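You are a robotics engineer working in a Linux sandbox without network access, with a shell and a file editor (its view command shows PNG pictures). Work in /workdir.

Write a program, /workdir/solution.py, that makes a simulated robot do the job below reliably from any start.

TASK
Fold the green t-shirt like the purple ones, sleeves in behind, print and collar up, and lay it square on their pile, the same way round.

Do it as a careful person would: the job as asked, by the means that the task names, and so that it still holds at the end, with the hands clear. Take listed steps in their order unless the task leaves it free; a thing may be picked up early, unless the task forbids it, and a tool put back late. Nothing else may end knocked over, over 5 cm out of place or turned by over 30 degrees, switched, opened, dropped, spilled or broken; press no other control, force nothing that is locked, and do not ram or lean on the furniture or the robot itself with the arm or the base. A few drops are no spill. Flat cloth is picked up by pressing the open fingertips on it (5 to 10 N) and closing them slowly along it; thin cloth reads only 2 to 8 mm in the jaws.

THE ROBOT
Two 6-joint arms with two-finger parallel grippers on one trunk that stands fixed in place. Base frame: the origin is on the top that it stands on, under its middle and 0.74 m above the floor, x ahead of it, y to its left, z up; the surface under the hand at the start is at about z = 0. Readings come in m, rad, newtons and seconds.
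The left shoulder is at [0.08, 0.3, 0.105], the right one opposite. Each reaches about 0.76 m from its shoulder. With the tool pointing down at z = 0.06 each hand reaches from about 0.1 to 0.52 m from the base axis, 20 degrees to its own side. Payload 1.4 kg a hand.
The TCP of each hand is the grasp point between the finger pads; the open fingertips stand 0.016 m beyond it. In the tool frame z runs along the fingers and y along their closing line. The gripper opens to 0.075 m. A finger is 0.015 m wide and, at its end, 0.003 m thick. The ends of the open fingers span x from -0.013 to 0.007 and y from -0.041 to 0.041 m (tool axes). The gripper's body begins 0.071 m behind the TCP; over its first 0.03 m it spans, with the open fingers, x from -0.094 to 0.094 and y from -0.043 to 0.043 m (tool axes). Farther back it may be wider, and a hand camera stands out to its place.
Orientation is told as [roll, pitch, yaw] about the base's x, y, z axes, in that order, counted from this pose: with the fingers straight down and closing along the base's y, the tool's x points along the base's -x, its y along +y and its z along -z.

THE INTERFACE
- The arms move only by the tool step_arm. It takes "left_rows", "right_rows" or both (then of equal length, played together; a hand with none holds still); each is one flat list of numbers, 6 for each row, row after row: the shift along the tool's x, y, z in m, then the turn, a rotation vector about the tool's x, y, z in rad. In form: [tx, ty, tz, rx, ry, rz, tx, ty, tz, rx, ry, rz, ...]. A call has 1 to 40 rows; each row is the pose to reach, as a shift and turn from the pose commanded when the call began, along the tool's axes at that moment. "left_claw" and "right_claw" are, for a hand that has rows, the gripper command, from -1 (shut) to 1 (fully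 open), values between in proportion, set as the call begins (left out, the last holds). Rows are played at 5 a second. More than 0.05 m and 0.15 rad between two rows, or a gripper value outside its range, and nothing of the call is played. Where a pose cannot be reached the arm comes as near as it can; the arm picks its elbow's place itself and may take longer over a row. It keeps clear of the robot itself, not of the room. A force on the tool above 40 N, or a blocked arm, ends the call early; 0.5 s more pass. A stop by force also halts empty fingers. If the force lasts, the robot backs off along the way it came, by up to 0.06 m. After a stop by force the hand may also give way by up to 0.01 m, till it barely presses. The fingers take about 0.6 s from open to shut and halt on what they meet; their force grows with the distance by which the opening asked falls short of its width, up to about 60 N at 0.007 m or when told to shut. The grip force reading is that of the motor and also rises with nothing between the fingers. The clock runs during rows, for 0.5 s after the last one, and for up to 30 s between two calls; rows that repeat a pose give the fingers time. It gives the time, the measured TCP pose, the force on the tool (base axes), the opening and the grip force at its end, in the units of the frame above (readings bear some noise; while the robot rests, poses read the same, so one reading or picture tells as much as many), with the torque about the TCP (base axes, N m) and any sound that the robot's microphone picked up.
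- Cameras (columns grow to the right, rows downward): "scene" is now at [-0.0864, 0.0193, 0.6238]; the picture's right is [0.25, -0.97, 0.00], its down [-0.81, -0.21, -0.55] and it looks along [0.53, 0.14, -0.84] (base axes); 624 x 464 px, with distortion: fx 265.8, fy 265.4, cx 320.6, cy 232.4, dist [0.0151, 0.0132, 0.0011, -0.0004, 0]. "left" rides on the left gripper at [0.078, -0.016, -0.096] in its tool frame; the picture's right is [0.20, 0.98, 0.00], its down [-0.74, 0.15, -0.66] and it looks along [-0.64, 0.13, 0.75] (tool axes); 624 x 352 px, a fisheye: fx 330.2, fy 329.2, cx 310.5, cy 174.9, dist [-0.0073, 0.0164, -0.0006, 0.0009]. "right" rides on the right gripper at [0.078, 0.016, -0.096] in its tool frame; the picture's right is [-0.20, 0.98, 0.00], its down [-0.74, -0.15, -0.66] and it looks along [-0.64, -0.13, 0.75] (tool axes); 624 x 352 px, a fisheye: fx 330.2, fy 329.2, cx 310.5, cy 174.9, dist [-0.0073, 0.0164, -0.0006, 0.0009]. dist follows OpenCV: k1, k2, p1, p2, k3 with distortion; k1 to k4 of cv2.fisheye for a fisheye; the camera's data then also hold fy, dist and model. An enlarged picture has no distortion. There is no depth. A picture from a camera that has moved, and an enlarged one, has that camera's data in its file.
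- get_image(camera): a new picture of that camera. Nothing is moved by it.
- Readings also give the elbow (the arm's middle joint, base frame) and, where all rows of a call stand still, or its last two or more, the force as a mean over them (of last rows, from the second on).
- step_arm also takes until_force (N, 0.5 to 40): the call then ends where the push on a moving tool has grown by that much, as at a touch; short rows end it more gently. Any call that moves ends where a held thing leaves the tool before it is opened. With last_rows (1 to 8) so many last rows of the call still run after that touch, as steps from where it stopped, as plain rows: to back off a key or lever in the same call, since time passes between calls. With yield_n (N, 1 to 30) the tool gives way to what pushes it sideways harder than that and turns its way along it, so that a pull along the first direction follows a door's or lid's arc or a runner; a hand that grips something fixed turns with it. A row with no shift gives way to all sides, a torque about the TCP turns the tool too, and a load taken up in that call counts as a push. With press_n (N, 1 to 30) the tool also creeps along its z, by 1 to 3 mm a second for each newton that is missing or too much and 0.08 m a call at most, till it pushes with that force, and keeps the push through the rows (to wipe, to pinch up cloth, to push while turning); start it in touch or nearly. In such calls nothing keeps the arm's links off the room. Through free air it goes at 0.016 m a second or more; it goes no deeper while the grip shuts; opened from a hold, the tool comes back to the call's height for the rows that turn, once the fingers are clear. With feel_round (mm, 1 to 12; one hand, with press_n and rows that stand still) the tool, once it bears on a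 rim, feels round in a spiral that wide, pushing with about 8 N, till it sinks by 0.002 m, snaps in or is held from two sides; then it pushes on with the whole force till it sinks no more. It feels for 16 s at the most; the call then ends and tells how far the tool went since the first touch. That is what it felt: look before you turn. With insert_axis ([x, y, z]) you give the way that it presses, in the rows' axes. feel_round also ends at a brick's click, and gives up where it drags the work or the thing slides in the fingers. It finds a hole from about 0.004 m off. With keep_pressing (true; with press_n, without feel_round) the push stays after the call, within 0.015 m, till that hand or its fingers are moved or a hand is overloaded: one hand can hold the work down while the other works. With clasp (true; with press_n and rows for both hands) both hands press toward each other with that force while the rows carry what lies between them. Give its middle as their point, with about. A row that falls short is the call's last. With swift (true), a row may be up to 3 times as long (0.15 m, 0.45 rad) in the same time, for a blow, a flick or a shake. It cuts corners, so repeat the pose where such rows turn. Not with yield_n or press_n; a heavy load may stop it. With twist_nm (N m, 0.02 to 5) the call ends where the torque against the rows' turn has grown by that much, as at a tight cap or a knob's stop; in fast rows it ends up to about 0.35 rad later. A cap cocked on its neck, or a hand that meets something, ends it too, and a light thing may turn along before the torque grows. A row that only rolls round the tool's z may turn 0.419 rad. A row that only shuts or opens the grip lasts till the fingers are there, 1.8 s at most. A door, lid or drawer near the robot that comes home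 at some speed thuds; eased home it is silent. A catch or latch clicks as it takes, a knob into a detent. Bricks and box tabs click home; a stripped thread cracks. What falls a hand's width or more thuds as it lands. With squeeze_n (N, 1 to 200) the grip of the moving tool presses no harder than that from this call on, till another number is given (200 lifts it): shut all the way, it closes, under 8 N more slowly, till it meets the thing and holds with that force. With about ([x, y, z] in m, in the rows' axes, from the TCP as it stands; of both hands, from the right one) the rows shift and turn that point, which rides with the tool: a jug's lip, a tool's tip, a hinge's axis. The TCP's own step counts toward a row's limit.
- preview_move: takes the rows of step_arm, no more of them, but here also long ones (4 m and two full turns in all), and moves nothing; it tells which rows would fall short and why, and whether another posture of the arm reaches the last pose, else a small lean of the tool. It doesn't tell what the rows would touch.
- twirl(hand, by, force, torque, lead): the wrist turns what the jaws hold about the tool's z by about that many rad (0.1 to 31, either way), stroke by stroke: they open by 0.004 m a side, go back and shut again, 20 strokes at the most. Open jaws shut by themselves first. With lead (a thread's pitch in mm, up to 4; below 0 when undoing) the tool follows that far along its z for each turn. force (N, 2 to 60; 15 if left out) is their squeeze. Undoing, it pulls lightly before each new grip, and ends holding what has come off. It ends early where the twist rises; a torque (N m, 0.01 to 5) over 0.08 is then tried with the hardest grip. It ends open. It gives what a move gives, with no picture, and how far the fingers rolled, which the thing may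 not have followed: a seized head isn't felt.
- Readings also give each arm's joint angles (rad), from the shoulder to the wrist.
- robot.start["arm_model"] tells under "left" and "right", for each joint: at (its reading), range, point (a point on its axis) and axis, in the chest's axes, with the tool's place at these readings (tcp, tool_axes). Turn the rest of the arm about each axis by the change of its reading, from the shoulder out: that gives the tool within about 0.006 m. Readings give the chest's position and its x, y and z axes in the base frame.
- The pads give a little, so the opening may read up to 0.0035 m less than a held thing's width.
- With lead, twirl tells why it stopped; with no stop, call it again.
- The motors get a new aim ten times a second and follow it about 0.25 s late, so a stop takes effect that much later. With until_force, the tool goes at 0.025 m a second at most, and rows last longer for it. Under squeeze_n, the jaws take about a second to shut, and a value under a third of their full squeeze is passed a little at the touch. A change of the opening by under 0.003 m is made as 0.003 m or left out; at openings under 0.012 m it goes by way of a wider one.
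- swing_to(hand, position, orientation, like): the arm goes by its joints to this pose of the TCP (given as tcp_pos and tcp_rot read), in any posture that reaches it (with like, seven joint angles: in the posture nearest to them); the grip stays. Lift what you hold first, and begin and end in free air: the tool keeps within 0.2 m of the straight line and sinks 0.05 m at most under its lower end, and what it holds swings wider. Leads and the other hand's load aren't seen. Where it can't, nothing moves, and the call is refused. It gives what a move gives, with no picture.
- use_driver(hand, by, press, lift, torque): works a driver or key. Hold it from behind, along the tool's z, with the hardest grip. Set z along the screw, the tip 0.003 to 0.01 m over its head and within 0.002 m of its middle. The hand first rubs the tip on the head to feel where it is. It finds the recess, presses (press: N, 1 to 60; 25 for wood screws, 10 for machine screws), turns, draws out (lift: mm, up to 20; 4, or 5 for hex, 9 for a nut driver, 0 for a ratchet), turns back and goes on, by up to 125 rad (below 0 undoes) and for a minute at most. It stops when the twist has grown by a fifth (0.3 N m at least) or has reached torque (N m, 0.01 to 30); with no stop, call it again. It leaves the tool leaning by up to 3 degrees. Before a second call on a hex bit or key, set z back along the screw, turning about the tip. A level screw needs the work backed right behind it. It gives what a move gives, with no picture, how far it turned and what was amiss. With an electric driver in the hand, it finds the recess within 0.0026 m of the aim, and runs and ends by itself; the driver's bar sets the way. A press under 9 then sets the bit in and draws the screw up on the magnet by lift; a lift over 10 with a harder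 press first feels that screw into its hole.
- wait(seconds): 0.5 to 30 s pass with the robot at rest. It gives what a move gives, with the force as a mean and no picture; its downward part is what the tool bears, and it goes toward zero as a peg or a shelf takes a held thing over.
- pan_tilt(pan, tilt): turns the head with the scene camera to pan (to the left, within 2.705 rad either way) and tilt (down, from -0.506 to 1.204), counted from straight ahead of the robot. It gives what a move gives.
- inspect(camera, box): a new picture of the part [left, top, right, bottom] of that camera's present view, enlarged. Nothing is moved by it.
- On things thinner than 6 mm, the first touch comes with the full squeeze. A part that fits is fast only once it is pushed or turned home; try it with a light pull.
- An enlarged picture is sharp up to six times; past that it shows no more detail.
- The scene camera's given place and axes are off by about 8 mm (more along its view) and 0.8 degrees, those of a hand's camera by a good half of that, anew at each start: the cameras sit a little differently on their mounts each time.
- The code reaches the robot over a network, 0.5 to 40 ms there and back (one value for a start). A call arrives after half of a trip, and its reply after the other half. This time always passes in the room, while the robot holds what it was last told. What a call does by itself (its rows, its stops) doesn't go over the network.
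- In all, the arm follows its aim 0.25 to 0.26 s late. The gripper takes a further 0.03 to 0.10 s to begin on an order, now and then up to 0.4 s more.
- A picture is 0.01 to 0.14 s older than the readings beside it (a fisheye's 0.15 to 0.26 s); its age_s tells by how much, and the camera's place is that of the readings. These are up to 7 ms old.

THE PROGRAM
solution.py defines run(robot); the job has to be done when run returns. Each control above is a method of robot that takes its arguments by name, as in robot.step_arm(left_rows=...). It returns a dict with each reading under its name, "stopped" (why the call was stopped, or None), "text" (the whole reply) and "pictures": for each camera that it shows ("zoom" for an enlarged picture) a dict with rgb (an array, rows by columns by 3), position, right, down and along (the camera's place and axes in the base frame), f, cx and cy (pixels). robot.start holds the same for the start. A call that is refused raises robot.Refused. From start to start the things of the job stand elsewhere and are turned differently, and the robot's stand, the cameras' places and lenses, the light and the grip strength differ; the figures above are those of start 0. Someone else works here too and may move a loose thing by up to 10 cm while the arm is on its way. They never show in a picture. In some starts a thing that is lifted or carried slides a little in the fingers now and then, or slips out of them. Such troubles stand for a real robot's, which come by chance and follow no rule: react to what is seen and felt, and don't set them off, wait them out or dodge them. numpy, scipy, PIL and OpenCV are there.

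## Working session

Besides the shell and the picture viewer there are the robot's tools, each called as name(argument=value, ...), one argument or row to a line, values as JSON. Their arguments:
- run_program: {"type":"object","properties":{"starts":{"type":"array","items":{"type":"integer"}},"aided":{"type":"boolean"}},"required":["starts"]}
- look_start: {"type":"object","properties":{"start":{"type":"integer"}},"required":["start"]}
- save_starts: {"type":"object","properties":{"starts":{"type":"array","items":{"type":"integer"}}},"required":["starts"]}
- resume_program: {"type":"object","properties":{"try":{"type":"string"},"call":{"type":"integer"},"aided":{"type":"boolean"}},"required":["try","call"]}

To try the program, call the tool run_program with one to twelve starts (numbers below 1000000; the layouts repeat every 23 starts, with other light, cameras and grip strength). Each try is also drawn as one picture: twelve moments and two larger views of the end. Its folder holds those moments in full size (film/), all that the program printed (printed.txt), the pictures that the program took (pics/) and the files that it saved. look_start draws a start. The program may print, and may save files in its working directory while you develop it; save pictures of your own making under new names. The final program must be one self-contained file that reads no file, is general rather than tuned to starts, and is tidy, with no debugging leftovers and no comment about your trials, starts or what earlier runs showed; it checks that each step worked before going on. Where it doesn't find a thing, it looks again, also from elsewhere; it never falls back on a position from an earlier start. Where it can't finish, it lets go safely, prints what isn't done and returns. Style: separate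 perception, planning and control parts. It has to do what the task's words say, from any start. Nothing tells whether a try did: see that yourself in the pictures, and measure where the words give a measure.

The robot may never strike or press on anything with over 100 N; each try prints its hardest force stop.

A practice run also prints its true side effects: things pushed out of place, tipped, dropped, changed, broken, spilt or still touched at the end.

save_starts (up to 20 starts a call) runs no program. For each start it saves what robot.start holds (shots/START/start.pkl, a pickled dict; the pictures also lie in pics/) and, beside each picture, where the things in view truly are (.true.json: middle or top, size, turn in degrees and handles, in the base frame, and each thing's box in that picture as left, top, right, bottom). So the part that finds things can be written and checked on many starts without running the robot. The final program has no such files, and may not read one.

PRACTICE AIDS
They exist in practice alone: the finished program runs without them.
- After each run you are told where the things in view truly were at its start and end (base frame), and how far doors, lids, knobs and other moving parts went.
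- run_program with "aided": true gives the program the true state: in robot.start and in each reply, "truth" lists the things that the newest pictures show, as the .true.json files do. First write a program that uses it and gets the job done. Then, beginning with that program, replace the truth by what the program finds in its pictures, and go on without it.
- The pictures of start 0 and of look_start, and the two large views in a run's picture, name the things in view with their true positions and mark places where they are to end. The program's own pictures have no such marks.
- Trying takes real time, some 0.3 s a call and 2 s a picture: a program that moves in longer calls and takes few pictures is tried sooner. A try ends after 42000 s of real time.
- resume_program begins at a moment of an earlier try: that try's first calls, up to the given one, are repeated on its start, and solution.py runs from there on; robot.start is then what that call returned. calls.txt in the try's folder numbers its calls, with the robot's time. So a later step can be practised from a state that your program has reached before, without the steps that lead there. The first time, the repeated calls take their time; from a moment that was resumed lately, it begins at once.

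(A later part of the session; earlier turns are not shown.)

run_program(
  starts=[3012,3013,3014,3015,3016,3017,3018,3019,3020,3021,3022],
)

```text
start 3012: the program ran to its end; ended at 304 s after 235 calls; force stops 0; side effects: none; picture: runs/084_start3012/film.png
truly, at the start (base frame, m): green t-shirt middle [0.322, 0.038, 0.002], its own corners (two of the hem, then the upper outer ends) [[0.576, 0.229, 0.002], [0.588, -0.136, 0.003], [0.204, -0.241, 0.003], [0.186, 0.308, 0.003]], the middle of its top edge [0.099, 0.03, 0.002], 100% lying open; folded purple t-shirt middle [0.407, 0.423, 0.031], turned 93.0 degrees; folded purple t-shirt middle [0.402, 0.417, 0.01], turned 91.0 degrees
truly, at the end (base frame, m): green t-shirt middle [0.418, 0.427, 0.053], its own corners (two of the hem, then the upper outer ends) [[0.323, 0.388, 0.055], [0.309, 0.466, 0.05], [0.445, 0.416, 0.062], [0.439, 0.391, 0.046]], the middle of its top edge [0.3, 0.413, 0.048], 27% lying open; folded purple t-shirt middle [0.406, 0.423, 0.031], turned 93.0 degrees; folded purple t-shirt middle [0.401, 0.416, 0.01], turned 91.0 degrees
The green shirt lies folded on the pile.

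start 3013: the program ran to its end; ended at 306 s after 232 calls; force stops 0; side effects: none; picture: runs/084_start3013/film.png
truly, at the start (base frame, m): green t-shirt middle [0.311, 0.027, 0.002], its own corners (two of the hem, then the upper outer ends) [[0.586, 0.185, 0.002], [0.554, -0.178, 0.003], [0.16, -0.235, 0.003], [0.209, 0.311, 0.003]], the middle of its top edge [0.088, 0.047, 0.002], 100% lying open; folded purple t-shirt middle [0.46, 0.408, 0.031], turned 89.0 degrees; folded purple t-shirt middle [0.454, 0.401, 0.01], turned 87.0 degrees
truly, at the end (base frame, m): green t-shirt middle [0.469, 0.405, 0.053], its own corners (two of the hem, then the upper outer ends) [[0.373, 0.395, 0.057], [0.382, 0.447, 0.051], [0.456, 0.368, 0.06], [0.506, 0.389, 0.047]], the middle of its top edge [0.352, 0.401, 0.048], 27% lying open; folded purple t-shirt middle [0.457, 0.406, 0.031], turned 89.0 degrees; folded purple t-shirt middle [0.451, 0.4, 0.01], turned 86.0 degrees
The green shirt lies folded on the pile.

start 3014: the program ran to its end; ended at 290 s after 225 calls; force stops 0; side effects: none; picture: runs/084_start3014/film.png
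truly, at the start (base frame, m): green t-shirt middle [0.33, 0.027, 0.002], its own corners (two of the hem, then the upper outer ends) [[0.588, 0.212, 0.002], [0.591, -0.153, 0.003], [0.205, -0.248, 0.003], [0.201, 0.301, 0.003]], the middle of its top edge [0.106, 0.025, 0.002], 100% lying open; folded purple t-shirt middle [0.408, 0.405, 0.031], turned 99.0 degrees; folded purple t-shirt middle [0.403, 0.398, 0.01], turned 96.0 degrees
truly, at the end (base frame, m): green t-shirt middle [0.416, 0.4, 0.053], its own corners (two of the hem, then the upper outer ends) [[0.319, 0.349, 0.053], [0.317, 0.426, 0.051], [0.386, 0.361, 0.056], [0.45, 0.388, 0.046]], the middle of its top edge [0.304, 0.38, 0.049], 28% lying open; folded purple t-shirt middle [0.407, 0.405, 0.031], turned 98.0 degrees; folded purple t-shirt middle [0.402, 0.398, 0.01], turned 96.0 degrees
The green shirt lies folded on the pile.

start 3015: the program ran to its end; ended at 290 s after 234 calls; force stops 0; side effects: none; picture: runs/084_start3015/film.png
truly, at the start (base frame, m): green t-shirt middle [0.317, -0.022, 0.002], its own corners (two of the hem, then the upper outer ends) [[0.589, 0.14, 0.002], [0.562, -0.223, 0.003], [0.169, -0.286, 0.003], [0.211, 0.261, 0.003]], the middle of its top edge [0.093, -0.005, 0.002], 100% lying open; folded purple t-shirt middle [0.393, 0.363, 0.031], turned 89.0 degrees; folded purple t-shirt middle [0.387, 0.357, 0.01], turned 86.0 degrees
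truly, at the end (base frame, m): green t-shirt middle [0.403, 0.358, 0.054], its own corners (two of the hem, then the upper outer ends) [[0.312, 0.335, 0.051], [0.318, 0.402, 0.05], [0.362, 0.303, 0.064], [0.437, 0.344, 0.051]], the middle of its top edge [0.286, 0.368, 0.043], 27% lying open; folded purple t-shirt middle [0.393, 0.363, 0.031], turned 89.0 degrees; folded purple t-shirt middle [0.387, 0.357, 0.01], turned 86.0 degrees
The green shirt lies folded on the pile.

start 3016: the program ran to its end; ended at 316 s after 236 calls; force stops 0; side effects: none; picture: runs/084_start3016/film.png
truly, at the start (base frame, m): green t-shirt middle [0.299, 0.016, 0.002], its own corners (two of the hem, then the upper outer ends) [[0.581, 0.161, 0.002], [0.531, -0.2, 0.003], [0.136, -0.238, 0.003], [0.211, 0.306, 0.003]], the middle of its top edge [0.077, 0.047, 0.002], 100% lying open; folded purple t-shirt middle [0.432, 0.361, 0.031], turned 83.0 degrees; folded purple t-shirt middle [0.425, 0.356, 0.01], turned 80.0 degrees
truly, at the end (base frame, m): green t-shirt middle [0.445, 0.359, 0.053], its own corners (two of the hem, then the upper outer ends) [[0.335, 0.355, 0.052], [0.385, 0.424, 0.054], [0.406, 0.332, 0.058], [0.481, 0.329, 0.046]], the middle of its top edge [0.331, 0.378, 0.046], 28% lying open; folded purple t-shirt middle [0.431, 0.361, 0.031], turned 82.0 degrees; folded purple t-shirt middle [0.425, 0.355, 0.01], turned 80.0 degrees
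The green shirt lies folded on the pile.

start 3017: the program ran to its end; ended at 309 s after 246 calls; force stops 0; side effects: none; picture: runs/084_start3017/film.png
truly, at the start (base frame, m): green t-shirt middle [0.305, -0.035, 0.002], its own corners (two of the hem, then the upper outer ends) [[0.567, 0.145, 0.002], [0.563, -0.219, 0.003], [0.176, -0.308, 0.003], [0.181, 0.241, 0.003]], the middle of its top edge [0.081, -0.033, 0.002], 100% lying open; folded purple t-shirt middle [0.379, 0.356, 0.031], turned 83.0 degrees; folded purple t-shirt middle [0.372, 0.35, 0.01], turned 80.0 degrees
truly, at the end (base frame, m): green t-shirt middle [0.392, 0.356, 0.053], its own corners (two of the hem, then the upper outer ends) [[0.272, 0.329, 0.051], [0.31, 0.415, 0.05], [0.387, 0.341, 0.054], [0.418, 0.336, 0.046]], the middle of its top edge [0.276, 0.374, 0.049], 29% lying open; folded purple t-shirt middle [0.378, 0.355, 0.031], turned 82.0 degrees; folded purple t-shirt middle [0.371, 0.35, 0.01], turned 80.0 degrees
The green shirt lies folded on the pile.

start 3018: the program ran to its end; ended at 308 s after 240 calls; force stops 0; side effects: none; picture: runs/084_start3018/film.png
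truly, at the start (base frame, m): green t-shirt middle [0.325, 0.017, 0.002], its own corners (two of the hem, then the upper outer ends) [[0.585, 0.199, 0.002], [0.584, -0.166, 0.003], [0.197, -0.257, 0.003], [0.198, 0.292, 0.003]], the middle of its top edge [0.101, 0.018, 0.002], 100% lying open; folded purple t-shirt middle [0.461, 0.394, 0.031], turned 88.0 degrees; folded purple t-shirt middle [0.455, 0.388, 0.01], turned 86.0 degrees
truly, at the end (base frame, m): green t-shirt middle [0.468, 0.386, 0.054], its own corners (two of the hem, then the upper outer ends) [[0.377, 0.369, 0.052], [0.387, 0.42, 0.055], [0.439, 0.345, 0.061], [0.477, 0.383, 0.048]], the middle of its top edge [0.352, 0.399, 0.048], 27% lying open; folded purple t-shirt middle [0.46, 0.394, 0.031], turned 88.0 degrees; folded purple t-shirt middle [0.454, 0.388, 0.01], turned 86.0 degrees
The green shirt lies folded on the pile.

start 3019: the program ran to its end; ended at 316 s after 236 calls; force stops 0; side effects: none; picture: runs/084_start3019/film.png
truly, at the start (base frame, m): green t-shirt middle [0.306, 0.006, 0.002], its own corners (two of the hem, then the upper outer ends) [[0.588, 0.153, 0.002], [0.539, -0.209, 0.003], [0.143, -0.249, 0.003], [0.216, 0.296, 0.003]], the middle of its top edge [0.084, 0.036, 0.002], 100% lying open; folded purple t-shirt middle [0.489, 0.35, 0.031], turned 86.0 degrees; folded purple t-shirt middle [0.483, 0.344, 0.01], turned 84.0 degrees
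truly, at the end (base frame, m): green t-shirt middle [0.502, 0.352, 0.053], its own corners (two of the hem, then the upper outer ends) [[0.384, 0.33, 0.051], [0.43, 0.404, 0.05], [0.486, 0.317, 0.061], [0.533, 0.315, 0.046]], the middle of its top edge [0.383, 0.362, 0.049], 28% lying open; folded purple t-shirt middle [0.488, 0.349, 0.031], turned 86.0 degrees; folded purple t-shirt middle [0.482, 0.344, 0.01], turned 84.0 degrees
The green shirt lies folded on the pile.

start 3020: the program ran to its end; ended at 308 s after 241 calls; force stops 1, the hardest at 60 N; side effects: none; picture: runs/084_start3020/film.png
truly, at the start (base frame, m): green t-shirt middle [0.304, 0.017, 0.002], its own corners (two of the hem, then the upper outer ends) [[0.573, 0.187, 0.002], [0.555, -0.177, 0.003], [0.164, -0.251, 0.003], [0.191, 0.298, 0.003]], the middle of its top edge [0.081, 0.028, 0.002], 100% lying open; folded purple t-shirt middle [0.362, 0.417, 0.031], turned 87.0 degrees; folded purple t-shirt middle [0.356, 0.411, 0.01], turned 84.0 degrees
truly, at the end (base frame, m): green t-shirt middle [0.371, 0.418, 0.053], its own corners (two of the hem, then the upper outer ends) [[0.267, 0.388, 0.05], [0.286, 0.471, 0.05], [0.345, 0.382, 0.064], [0.409, 0.372, 0.047]], the middle of its top edge [0.252, 0.434, 0.043], 28% lying open; folded purple t-shirt middle [0.362, 0.415, 0.031], turned 87.0 degrees; folded purple t-shirt middle [0.356, 0.409, 0.01], turned 84.0 degrees
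The green shirt lies folded on the pile.

start 3021: the program ran to its end; ended at 295 s after 233 calls; force stops 0; side effects: none; picture: runs/084_start3021/film.png
truly, at the start (base frame, m): green t-shirt middle [0.315, 0.022, 0.002], its own corners (two of the hem, then the upper outer ends) [[0.59, 0.179, 0.002], [0.556, -0.184, 0.003], [0.162, -0.239, 0.003], [0.214, 0.307, 0.003]], the middle of its top edge [0.092, 0.043, 0.002], 100% lying open; folded purple t-shirt middle [0.396, 0.414, 0.031], turned 90.0 degrees; folded purple t-shirt middle [0.391, 0.408, 0.01], turned 87.0 degrees
truly, at the end (base frame, m): green t-shirt middle [0.407, 0.418, 0.053], its own corners (two of the hem, then the upper outer ends) [[0.318, 0.398, 0.05], [0.31, 0.468, 0.05], [0.404, 0.385, 0.056], [0.447, 0.384, 0.046]], the middle of its top edge [0.285, 0.42, 0.048], 28% lying open; folded purple t-shirt middle [0.395, 0.413, 0.031], turned 90.0 degrees; folded purple t-shirt middle [0.39, 0.407, 0.01], turned 87.0 degrees
The green shirt lies folded on the pile.

start 3022: the program ran to its end; ended at 294 s after 226 calls; force stops 0; side effects: none; picture: runs/084_start3022/film.png
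truly, at the start (base frame, m): green t-shirt middle [0.317, 0.012, 0.002], its own corners (two of the hem, then the upper outer ends) [[0.586, 0.18, 0.002], [0.567, -0.184, 0.003], [0.176, -0.255, 0.003], [0.205, 0.293, 0.003]], the middle of its top edge [0.094, 0.024, 0.002], 100% lying open; folded purple t-shirt middle [0.444, 0.38, 0.031], turned 89.0 degrees; folded purple t-shirt middle [0.439, 0.374, 0.01], turned 87.0 degrees
truly, at the end (base frame, m): green t-shirt middle [0.459, 0.382, 0.053], its own corners (two of the hem, then the upper outer ends) [[0.357, 0.351, 0.054], [0.367, 0.43, 0.051], [0.424, 0.343, 0.054], [0.485, 0.37, 0.046]], the middle of its top edge [0.343, 0.38, 0.046], 28% lying open; folded purple t-shirt middle [0.444, 0.38, 0.031], turned 89.0 degrees; folded purple t-shirt middle [0.438, 0.373, 0.01], turned 87.0 degrees
The green shirt lies folded on the pile.
```

```bash
cd /workdir/dev; python3 fin.py 4 310 084; python3 x12.py 084; python3 x8.py 084; grep -n -i -E 'stop|force' ../runs/084_start3020/calls.txt | grep -v until_force | head; ls ../runs/084_start3020
```

```text
3012 [113 -7 15] [122 6 1] [119 4 0] => [6 2] 2deg [-6 0] off 13 out 10 over 6 crease 0.0
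3013 [113 -8 7] [117 -1 -4] [115 -2 -4] => [6 -2] 0deg [-7 1] off 10 out 14 over 10 crease 0.0
3014 [116 -2 -14] [116 -3 -11] => [6 -6] 3deg [-5 8] off 17 out 6 over 17 crease 0.0
3015 [118 -3 0] [118 -4 0] => [4 -4] -2deg [-3 -7] off 11 out 9 over 8 crease 0.0
3016 [120 12 -14] [123 8 -1] [123 3 6] [122 2 8] => [10 4] -3deg [-7 7] off 19 out 13 over 12 crease 0.0
3017 [116 9 -9] [119 8 -7] [120 6 3] [119 5 2] => [8 5] -1deg [-5 12] off 12 out 7 over 16 crease 0.0
3018 [120 -5 3] [117 -9 5] => [6 -6] -3deg [-2 5] off 15 out 13 over 15 crease 0.0
3019 [127 18 -14] [126 8 -5] [123 4 1] [122 4 0] => [8 4] -1deg [-6 2] off 14 out 12 over 11 crease 0.0
3020 [116 13 -15] [117 9 -2] [118 3 7] [117 1 8] => [3 2] -2deg [2 7] off 11 out 12 over 13 crease 0.0
3021 [121 6 -6] [118 3 0] [117 2 1] => [3 4] -2deg [0 6] off 11 out 12 over 12 crease 0.0
3022 [122 5 2] [120 4 3] => [10 3] -0deg [-8 3] off 15 out 11 over 10 crease 0.0
084 3012 [236, 200] 22 [98, 95] 56 [57, 55, 54, 57, 61, 63, 61]
084 3013 [236, 203] 16 [98, 86] 58 [58, 57, 58, 59, 64, 71, 62]
084 3014 [232, 204] 17 [93, 95] 62 [70, 64, 59, 62, 66, 69, 68]
084 3015 [226, 197] 16 [96, 94] 52 [65, 59, 53, 50, 54, 60, 56]
084 3016 [229, 204] 16 [95, 90] 53 [66, 55, 52, 52, 55, 59, 63]
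084 3017 [231, 206] 20 [97, 100] 54 [62, 58, 54, 53, 61, 68, 67]
084 3018 [237, 208] 19 [85, 95] 53 [66, 54, 52, 52, 57, 61, 60]
084 3019 [237, 207] 19 [102, 91] 54 [62, 56, 54, 53, 54, 58, 60]
084 3020 [234, 207] 20 [100, 101] 56 [65, 56, 56, 57, 61, 58, 60]
084 3021 [229, 202] 12 [96, 91] 55 [59, 57, 54, 55, 58, 65, 62]
084 3022 [229, 201] 14 [98, 94] 51 [67, 54, 50, 51, 54, 59, 55]
calls.txt
film
film.png
pics
printed.txt
solution.py
```

View /workdir/pics/m.png

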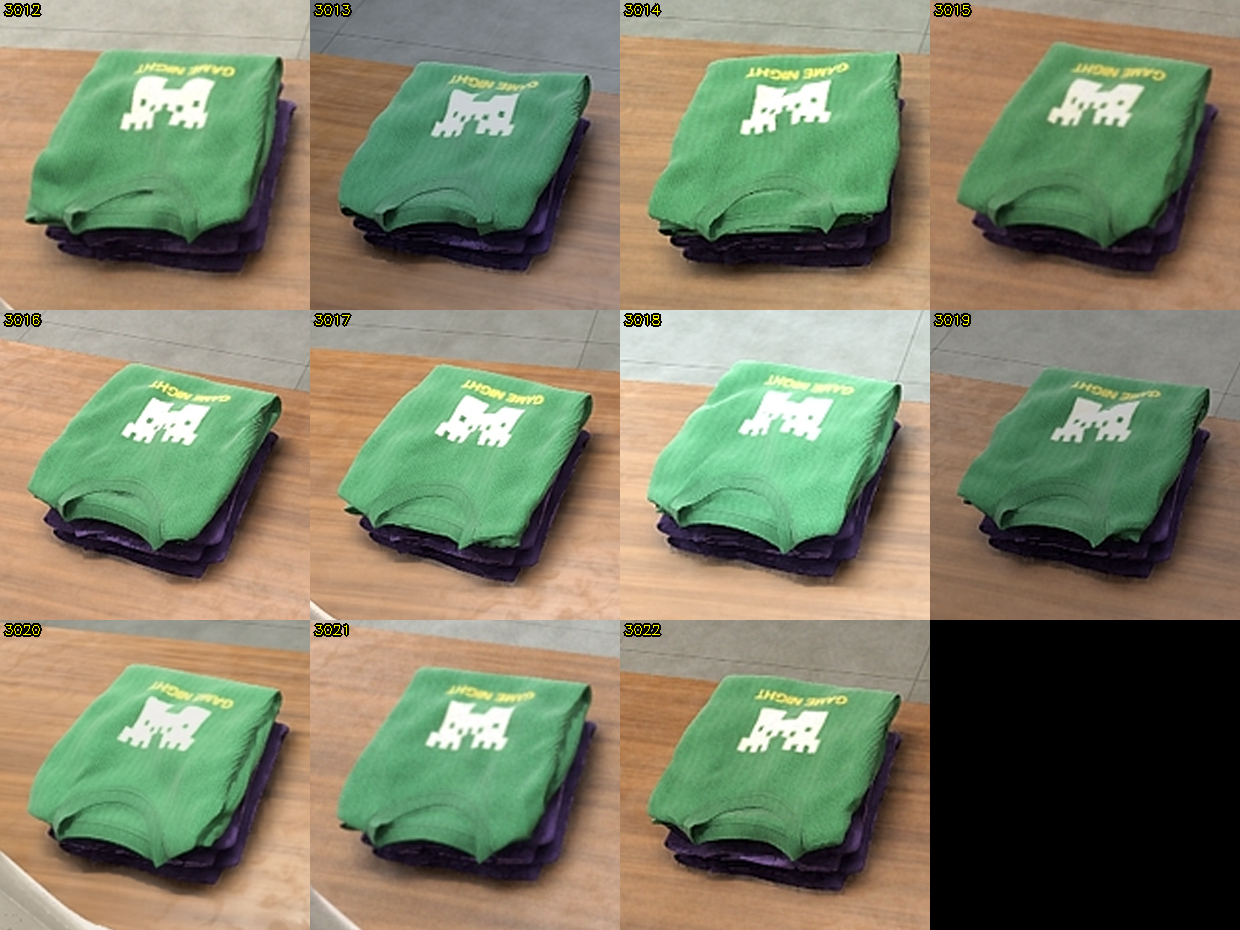

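```bash
cd /workdir/dev; cut -c1-150 ../runs/084_start3020/calls.txt | head -30; wc ../runs/084_start3020/calls.txt; cat src/4_control.py
```

```text
1 1.2 s swing_to
2 2.2 s swing_to
3 3.4 s pan_tilt
4 3.4 s get_image
5 3.5 s inspect
6 3.5 s inspect
7 3.7 s inspect
8 3.8 s inspect
9 5.7 s step_arm
10 5.7 s get_image
11 5.8 s get_image
12 7.3 s step_arm
13 7.3 s get_image
14 7.4 s get_image
15 10.6 s step_arm
16 11.7 s wait
17 11.7 s get_image
18 14.2 s step_arm
19 15.3 s wait
20 15.3 s get_image
21 18.8 s step_arm
22 19.9 s wait
23 19.9 s get_image
24 21.6 s step_arm
25 22.7 s wait
26 22.7 s get_image
27 24.8 s step_arm
28 25.9 s wait
29 25.9 s get_image
30 28.2 s step_arm
 241  964 4833 ../runs/084_start3020/calls.txt
# ----------------------------------------------------------------------------------------------------- control

class Arm:
    """One arm's readings, and joint aims that allow for its soft and sticky joints."""
    PLAY = np.array([0.007, 0.02, 0.017, 0.019, 0.015, 0.013])  # the angles by which friction holds the joints back
    STIFFNESS = np.array([80.0, 80.0, 80.0, 10.0, 10.0, 10.0])

    def __init__(self, robot, side):
        self.robot, self.side = robot, side
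        self.chain = Chain(robot.start["arm_model"][side], np.array(robot.start["chest position"]))
        self.read(robot.start)
        self.sent = self.q

    def read(self, reply):
        self.q = np.array(reply[self.side + "_joint angles"])[self.chain.live]
        self.pos, self.R = self.chain.forward(self.q)[:2]
        self.pose = to_pose(self.pos, self.R, self.chain.rough_yaw(self.q))
        self.gap, self.force = reply[self.side + "_finger_gap"], reply[self.side + "_ft_force"]

    def rows(self, aims):
        p0, R0 = self.chain.tcp(self.sent)
        return [float(v) for p, R in map(self.chain.tcp, aims) for v in np.r_[R0.T @ (p - p0), rotvec(R0.T @ R)]]

    def reaches(self, aims):
        return "fall short" not in self.robot.preview_move(**{self.side + "_rows": self.rows(aims)})["text"]

    def joints(self, path):
        qs = [self.q]
        for goal in path:
            qs.append(self.chain.nearest(goal, qs[-1])[0])
        return qs[1:]

    def halfway(self, goal):
        """The pose midway to a goal, on an arc round the arm's foot."""
        ends = [np.r_[self.chain.bearing(p), self.chain.radius(p), p[2:]] for p in (self.pose, goal)]
        bearing, radius, *rest = np.mean(ends, axis=0)
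        return np.r_[self.chain.place(bearing, radius, rest[0]), rest[1:]]

    def pushing(self, q, force):
        """The joint aim that makes the fingertips push down with a force from a posture."""
        give = self.chain.forward(q)[2] @ (-force * UP) / self.STIFFNESS
        return q + give + np.clip(3 * give, -self.PLAY, self.PLAY)

    def aims(self, wanted, push=0.0, hold=2):
        """Joint aims that lead the wanted angles by the joints' friction, and may end in a downward push."""
        lead = np.clip(self.sent - self.q, -self.PLAY, self.PLAY)
        aims = []
        for before, q in zip([self.q] + wanted, wanted):
            lead = np.clip(lead + 5 * (q - before), -self.PLAY, self.PLAY)
            aims.append(q + lead)
        if push:
            aims += [self.pushing(wanted[-1], push)] * hold
        return [np.clip(q, self.chain.range[:, 0] + 0.025, self.chain.range[:, 1] - 0.025) for q in aims]

    def swing(self, goal):
        """Go to a pose by the joints; after that the commanded pose is known again."""
        q = self.chain.nearest(goal)[0]
        p, R = self.chain.tcp(q)
        like = np.zeros(7)
        like[self.chain.live] = q
        reply = self.robot.swing_to(hand=self.side, position=p.tolist(), like=like.tolist(),
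                                    orientation=Rotation.from_matrix(R @ DOWN).as_euler("xyz").tolist())
        self.read(reply)
        self.sent = self.q if reply["stopped"] else q


class Rig:
    """Moves of one hand or of both in step."""
    ROW_TIME = 0.2
    WIDEST, SHUT, EMPTY = 0.075, 0.012, 0.0005  # openings
    TOUCH = 11.0  # the upward force beyond which a sinking hand has met the table

    def __init__(self, robot):
        self.robot = robot
        self.arms, self.parks = {s: Arm(robot, s) for s in SIDES}, dict(PARK)

    def play(self, aims, gap=None, **options):
        """Send joint aims as rows, split where a step would be too long."""
        rows = {s: [self.arms[s].sent] for s in aims}
        for goals in zip(*aims.values()):
            parts = 1
            for s, q in zip(aims, goals):
                (p0, R0), (p1, R1) = map(self.arms[s].chain.tcp, (rows[s][-1], q))
                parts = max(parts, np.linalg.norm(p1 - p0) / 0.047, np.linalg.norm(rotvec(R0.T @ R1)) / 0.14)
            for s, q in zip(aims, goals):
                rows[s] += list(np.linspace(rows[s][-1], q, math.ceil(parts) + 1)[1:])
        for first in range(1, max(map(len, rows.values())), 40):
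            for s, qs in rows.items():
                options[s + "_rows"] = self.arms[s].rows(qs[first:first + 40])
                if gap is not None:
                    options[s + "_claw"] = 2 * min(gap / self.WIDEST, 1.0) - 1
            reply = self.robot.step_arm(**options)
            short = max(map(float, re.findall(r"short by ([0-9.]+) m", reply["text"])), default=0.0)
            failure = reply["stopped"] or (short > 0.006 and "a hand fell short of its place")
            for s, arm in self.arms.items():
                arm.read(reply)
                if s in rows:
                    arm.sent = arm.q if failure else rows[s][first:first + 40][-1]
            played(self, reply, aims)  #D
            if failure:
                raise Trouble(failure)

    def follow(self, paths, **options):
        """Take the hands along paths, and see that those which carry cloth arrive."""
        self.play({s: self.arms[s].aims(self.arms[s].joints(path)) for s, path in paths.items()}, **options)
        dev = max([np.linalg.norm(self.arms[s].pos - path[-1][:3]) for s, path in paths.items() if self.arms[s].gap < self.SHUT], default=0)  #D
        if dev > 0.024: log("DEV", where(), mm(dev))  #D
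        for _ in range(4):
            late = [s for s, path in paths.items()
                    if self.arms[s].gap < self.SHUT and np.linalg.norm(self.arms[s].pos - path[-1][:3]) > 0.045]
            if not late:
                return
            log("LATE", late)  #D
            self.play({s: [self.arms[s].sent] * 3 for s in late})
        raise Trouble("a hand is held back")

    def move(self, *keys, speed=0.22, **options):
        """Straight lines through keys, each of which gives a pose for the same hands."""
        paths = {s: [self.arms[s].pose] for s in keys[0]}
        for key in keys:
            change = np.array([key[s] - path[-1] for s, path in paths.items()])
            n = max(1, np.linalg.norm(change[:, :3], axis=1).max() / (speed * self.ROW_TIME),
                    np.linalg.norm(change[:, 3:], axis=1).max() / 0.13)
            for s, path in paths.items():
                path += list(np.linspace(path[-1], key[s], math.ceil(n) + 1)[1:])
        self.follow({s: path[1:] for s, path in paths.items()}, **options)

    def rest(self, seconds=0.5):
        reply = self.robot.wait(seconds=seconds)
        for arm in self.arms.values():
            arm.read(reply)

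    def raised(self, sides, height):
        return {s: shifted(self.arms[s].pose, height * UP) for s in sides}

    def travel(self, poses, *further, **options):
        self.move({s: self.arms[s].halfway(p) for s, p in poses.items()}, poses, *further, **options)

    def park(self, sides=SIDES):
        self.travel({s: self.parks[s] for s in sides})

    def stow(self, side):
        self.arms[side].swing(self.parks[side])

    def approach(self, poses, gap):
        self.travel(*({s: shifted(p, height * UP) for s, p in poses.items()} for height in (0.085, 0.045)),
                    gap=gap, squeeze_n=200)

    def land(self, poses, force):
        """Lower the hands by steps until they touch, then press."""
        sides = list(poses)
        for height, speed in ((0.022, 0.07), (0.008, 0.028), (-0.001, 0.025)):
            self.move({s: shifted(poses[s], height * UP) for s in sides}, speed=speed)
            sides = [s for s in sides if self.arms[s].force[2] < self.TOUCH]
            if not sides:
                break
        self.play({s: self.arms[s].aims([self.arms[s].q], force) for s in poses})

    def shut(self, grasps, force, stages):
        """Close the pressing fingers while the hands move so that the inner fingers stay where they stand."""
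        begin = {s: self.arms[s].pos for s in grasps}
        for share in np.arange(1, stages + 1) / stages:
            aims = {}
            for s, g in grasps.items():
                point = begin[s] - g.direction * (share * g.span / 2 + 0.004 * (stages - 1))
                aims[s] = self.arms[s].aims(self.arms[s].joints([np.r_[point, g.turn]]), force, 4)[1:]
            self.play(aims, gap=(1 - share) * g.span, squeeze_n=60)
        log("PINCH", where(), [self.arms[s].gap for s in grasps], "moved", [mm((begin[s] - self.arms[s].pos) @ g.direction) for s, g in grasps.items()])  #D
        self.check_held(grasps)

    def check_held(self, sides):
        if any(self.arms[s].gap < self.EMPTY for s in sides):
            raise Trouble("the fingers are empty")

    def release(self, sweeps):
        """Open the fingers and sweep them out of the cloth before they rise."""
        def swept(share, height):
            return {s: shifted(self.arms[s].pose, share * way + height * UP) for s, way in sweeps.items()}

        self.move(swept(0.4, 0.0), gap=0.026, squeeze_n=200)
        self.move(swept(0.7, 0.003), swept(1.0, 0.03), swept(1.0, 0.08), speed=0.12)

    def slide(self, poses, centre, to, angle, gap=0.02):
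        """Press the fingertips on the cloth, and turn and shift it on the table."""
        self.approach(poses, gap)
        self.land({s: shifted(p, 0.005 * UP) for s, p in poses.items()}, 3.0)
        self.follow({s: turning(np.r_[p[:2], self.arms[s].pos[2] - 0.006, p[3:]], centre, to, angle)
                     for s, p in poses.items()})
        self.move(self.raised(poses, 0.07), speed=0.12)

    def stroke(self, side, start, end):
        self.approach({side: start}, 0.06)
        self.move({side: start}, {side: end}, {side: shifted(end, 0.08 * UP)}, speed=0.12)

    def pat(self, side, poses):
        for p in poses:
            above = {side: shifted(p, 0.055 * UP)}
            self.move(above, gap=0.04)
            self.move({side: p}, speed=0.07)
            self.move(above, speed=0.12)

    def withdraw(self):
        """After a failure: set down what is held, let go, and take the hands out of the way."""
        def set_down():
            held = {s: np.r_[a.pos[:2], min(a.pos[2], PILE_TOP + 0.02), a.pose[3:]]
                    for s, a in self.arms.items() if a.gap < self.SHUT}
            if held:
                self.move(held, speed=0.1)

        def let_go():
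            self.play({s: [a.sent] * 2 for s, a in self.arms.items()}, gap=0.035, squeeze_n=200)

        def rise():
            self.move({s: np.r_[a.pos[:2], max(a.pos[2], 0.13), a.pose[3:]] for s, a in self.arms.items()}, speed=0.12)

        for action in (set_down, let_go, rise, *(partial(self.stow, s) for s in SIDES[::-1])):
            with suppress(Trouble, self.robot.Refused):
                action()
```

```bash
cd /workdir/dev; awk '{printf "%s:%s:%s ", $1,$2,substr($4,1,5)}' ../runs/084_start3020/calls.txt; echo; grep -n swing ../runs/084_start3020/calls.txt; ls ../runs/084_start3020/pics/*.png | xargs -n1 basename | tr '\n' ' '
```

```text
1:1.2:swing 2:2.2:swing 3:3.4:pan_t 4:3.4:get_i 5:3.5:inspe 6:3.5:inspe 7:3.7:inspe 8:3.8:inspe 9:5.7:step_ 10:5.7:get_i 11:5.8:get_i 12:7.3:step_ 13:7.3:get_i 14:7.4:get_i 15:10.6:step_ 16:11.7:wait 17:11.7:get_i 18:14.2:step_ 19:15.3:wait 20:15.3:get_i 21:18.8:step_ 22:19.9:wait 23:19.9:get_i 24:21.6:step_ 25:22.7:wait 26:22.7:get_i 27:24.8:step_ 28:25.9:wait 29:25.9:get_i 30:28.2:step_ 31:29.3:wait 32:29.3:get_i 33:33.9:step_ 34:37.1:step_ 35:38.2:wait 36:38.2:get_i 37:40.8:step_ 38:41.8:wait 39:41.8:get_i 40:45.4:step_ 41:46.4:wait 42:46.4:get_i 43:48.4:step_ 44:49.4:wait 45:49.4:get_i 46:51.7:step_ 47:52.7:wait 48:52.7:get_i 49:55.3:step_ 50:56.3:wait 51:56.3:get_i 52:59.7:step_ 53:61.4:wait 54:61.4:inspe 55:61.6:inspe 56:61.7:inspe 57:61.9:previ 58:64.3:step_ 59:65.2:step_ 60:66.1:step_ 61:67.1:step_ 62:68.4:step_ 63:68.5:get_i 64:69.8:step_ 65:74.2:step_ 66:75.4:step_ 67:77.2:step_ 68:79.7:step_ 69:79.8:inspe 70:79.8:inspe 71:79.9:inspe 72:80.1:previ 73:83.3:step_ 74:84.3:step_ 75:85.3:step_ 76:86.2:step_ 77:87.5:step_ 78:87.6:get_i 79:88.9:step_ 80:93.3:step_ 81:94.5:step_ 82:96.5:step_ 83:99.8:step_ 84:99.9:inspe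 85:99.9:inspe 86:100.0:inspe 87:100.2:previ 88:100.3:previ 89:100.3:previ 90:102.5:step_ 91:103.5:step_ 92:104.6:step_ 93:105.6:step_ 94:106.7:step_ 95:106.7:get_i 96:108.1:step_ 97:113.4:step_ 98:114.2:step_ 99:115.9:step_ 100:119.5:step_ 101:119.5:inspe 102:119.6:inspe 103:119.7:inspe 104:119.9:previ 105:119.9:previ 106:120.0:previ 107:120.0:previ 108:120.0:previ 109:122.4:step_ 110:123.3:step_ 111:124.5:step_ 112:125.4:step_ 113:126.5:step_ 114:126.6:get_i 115:127.9:step_ 116:133.3:step_ 117:134.1:step_ 118:135.9:step_ 119:139.8:step_ 120:139.8:inspe 121:139.9:inspe 122:140.0:inspe 123:140.1:inspe 124:140.2:inspe 125:140.2:inspe 126:145.5:step_ 127:145.5:previ 128:145.6:previ 129:147.7:step_ 130:148.8:step_ 131:149.9:step_ 132:150.8:step_ 133:152.0:step_ 134:152.0:get_i 135:152.1:get_i 136:153.4:step_ 137:154.8:step_ 138:158.9:step_ 139:159.0:inspe 140:161.6:step_ 141:162.4:step_ 142:164.3:step_ 143:167.6:step_ 144:167.7:inspe 145:167.8:inspe 146:172.9:step_ 147:175.6:step_ 148:177.0:step_ 149:178.1:step_ 150:179.3:step_ 151:182.8:step_ 152:184.0:step_ 153:187.0:step_ 154:187.0:inspe 155:190.9:step_ 156:192.0:step_ 157:193.2:step_ 158:194.3:step_ 159:195.4:step_ 160:199.2:step_ 161:200.3:step_ 162:203.3:step_ 163:203.3:inspe 164:203.5:inspe 165:203.6:inspe 166:203.8:inspe 167:207.8:step_ 168:208.7:step_ 169:209.8:step_ 170:210.8:step_ 171:211.9:step_ 172:211.9:get_i 173:213.8:step_ 174:215.2:step_ 175:216.5:step_ 176:218.0:step_ 177:222.8:step_ 178:223.7:step_ 179:224.9:step_ 180:225.8:step_ 181:227.0:step_ 182:227.0:get_i 183:228.3:step_ 184:229.7:step_ 185:231.0:step_ 186:232.3:step_ 187:232.4:inspe 188:232.4:inspe 189:235.2:step_ 190:236.8:wait 191:241.1:step_ 192:242.2:step_ 193:245.4:step_ 194:245.4:inspe 195:248.4:step_ 196:250.3:step_ 197:251.4:step_ 198:254.6:step_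 199:254.6:inspe 200:257.7:step_ 201:259.4:step_ 202:260.6:step_ 203:263.7:step_ 204:263.8:inspe 205:264.9:step_ 206:266.1:step_ 207:268.4:step_ 208:269.6:step_ 209:270.7:step_ 210:272.1:step_ 211:273.5:swing 212:274.7:swing 213:275.6:step_ 214:275.7:inspe 215:277.3:step_ 216:278.7:step_ 217:279.8:step_ 218:281.1:step_ 219:282.7:step_ 220:283.8:step_ 221:285.0:step_ 222:286.4:step_ 223:287.6:step_ 224:288.7:step_ 225:290.0:step_ 226:291.2:step_ 227:292.1:step_ 228:293.5:step_ 229:294.6:step_ 230:295.8:step_ 231:297.1:step_ 232:298.2:step_ 233:299.2:step_ 234:300.5:step_ 235:301.7:step_ 236:302.8:step_ 237:304.4:step_ 238:305.5:step_ 239:307.6:step_ 240:307.7:inspe 241:307.8:inspe 
1:1 1.2 s swing_to
2:2 2.2 s swing_to
211:211 273.5 s swing_to
212:212 274.7 s swing_to
000_left.png 000_right.png 000_scene.png 004_scene.png 005_zoom.png 006_zoom.png 007_zoom.png 008_zoom.png 010_left.png 011_right.png 013_left.png 014_right.png 018_left.png 021_left.png 025_left.png 028_left.png 032_left.png 035_left.png 040_right.png 044_right.png 048_right.png 051_right.png 055_right.png 058_right.png 062_zoom.png 063_zoom.png 064_zoom.png 072_right.png 080_zoom.png 081_zoom.png 082_zoom.png 090_left.png 098_zoom.png 099_zoom.png 100_zoom.png 110_right.png 118_zoom.png 119_zoom.png 120_zoom.png 132_left.png 139_zoom.png 140_zoom.png 141_zoom.png 142_zoom.png 143_zoom.png 144_zoom.png 154_left.png 155_right.png 160_zoom.png 166_zoom.png 167_zoom.png 178_zoom.png 189_zoom.png 190_zoom.png 191_zoom.png 192_zoom.png 198_right.png 210_left.png 215_zoom.png 216_zoom.png 223_zoom.png 229_zoom.png 234_zoom.png 245_zoom.png 273_zoom.png 274_zoom.png 
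```

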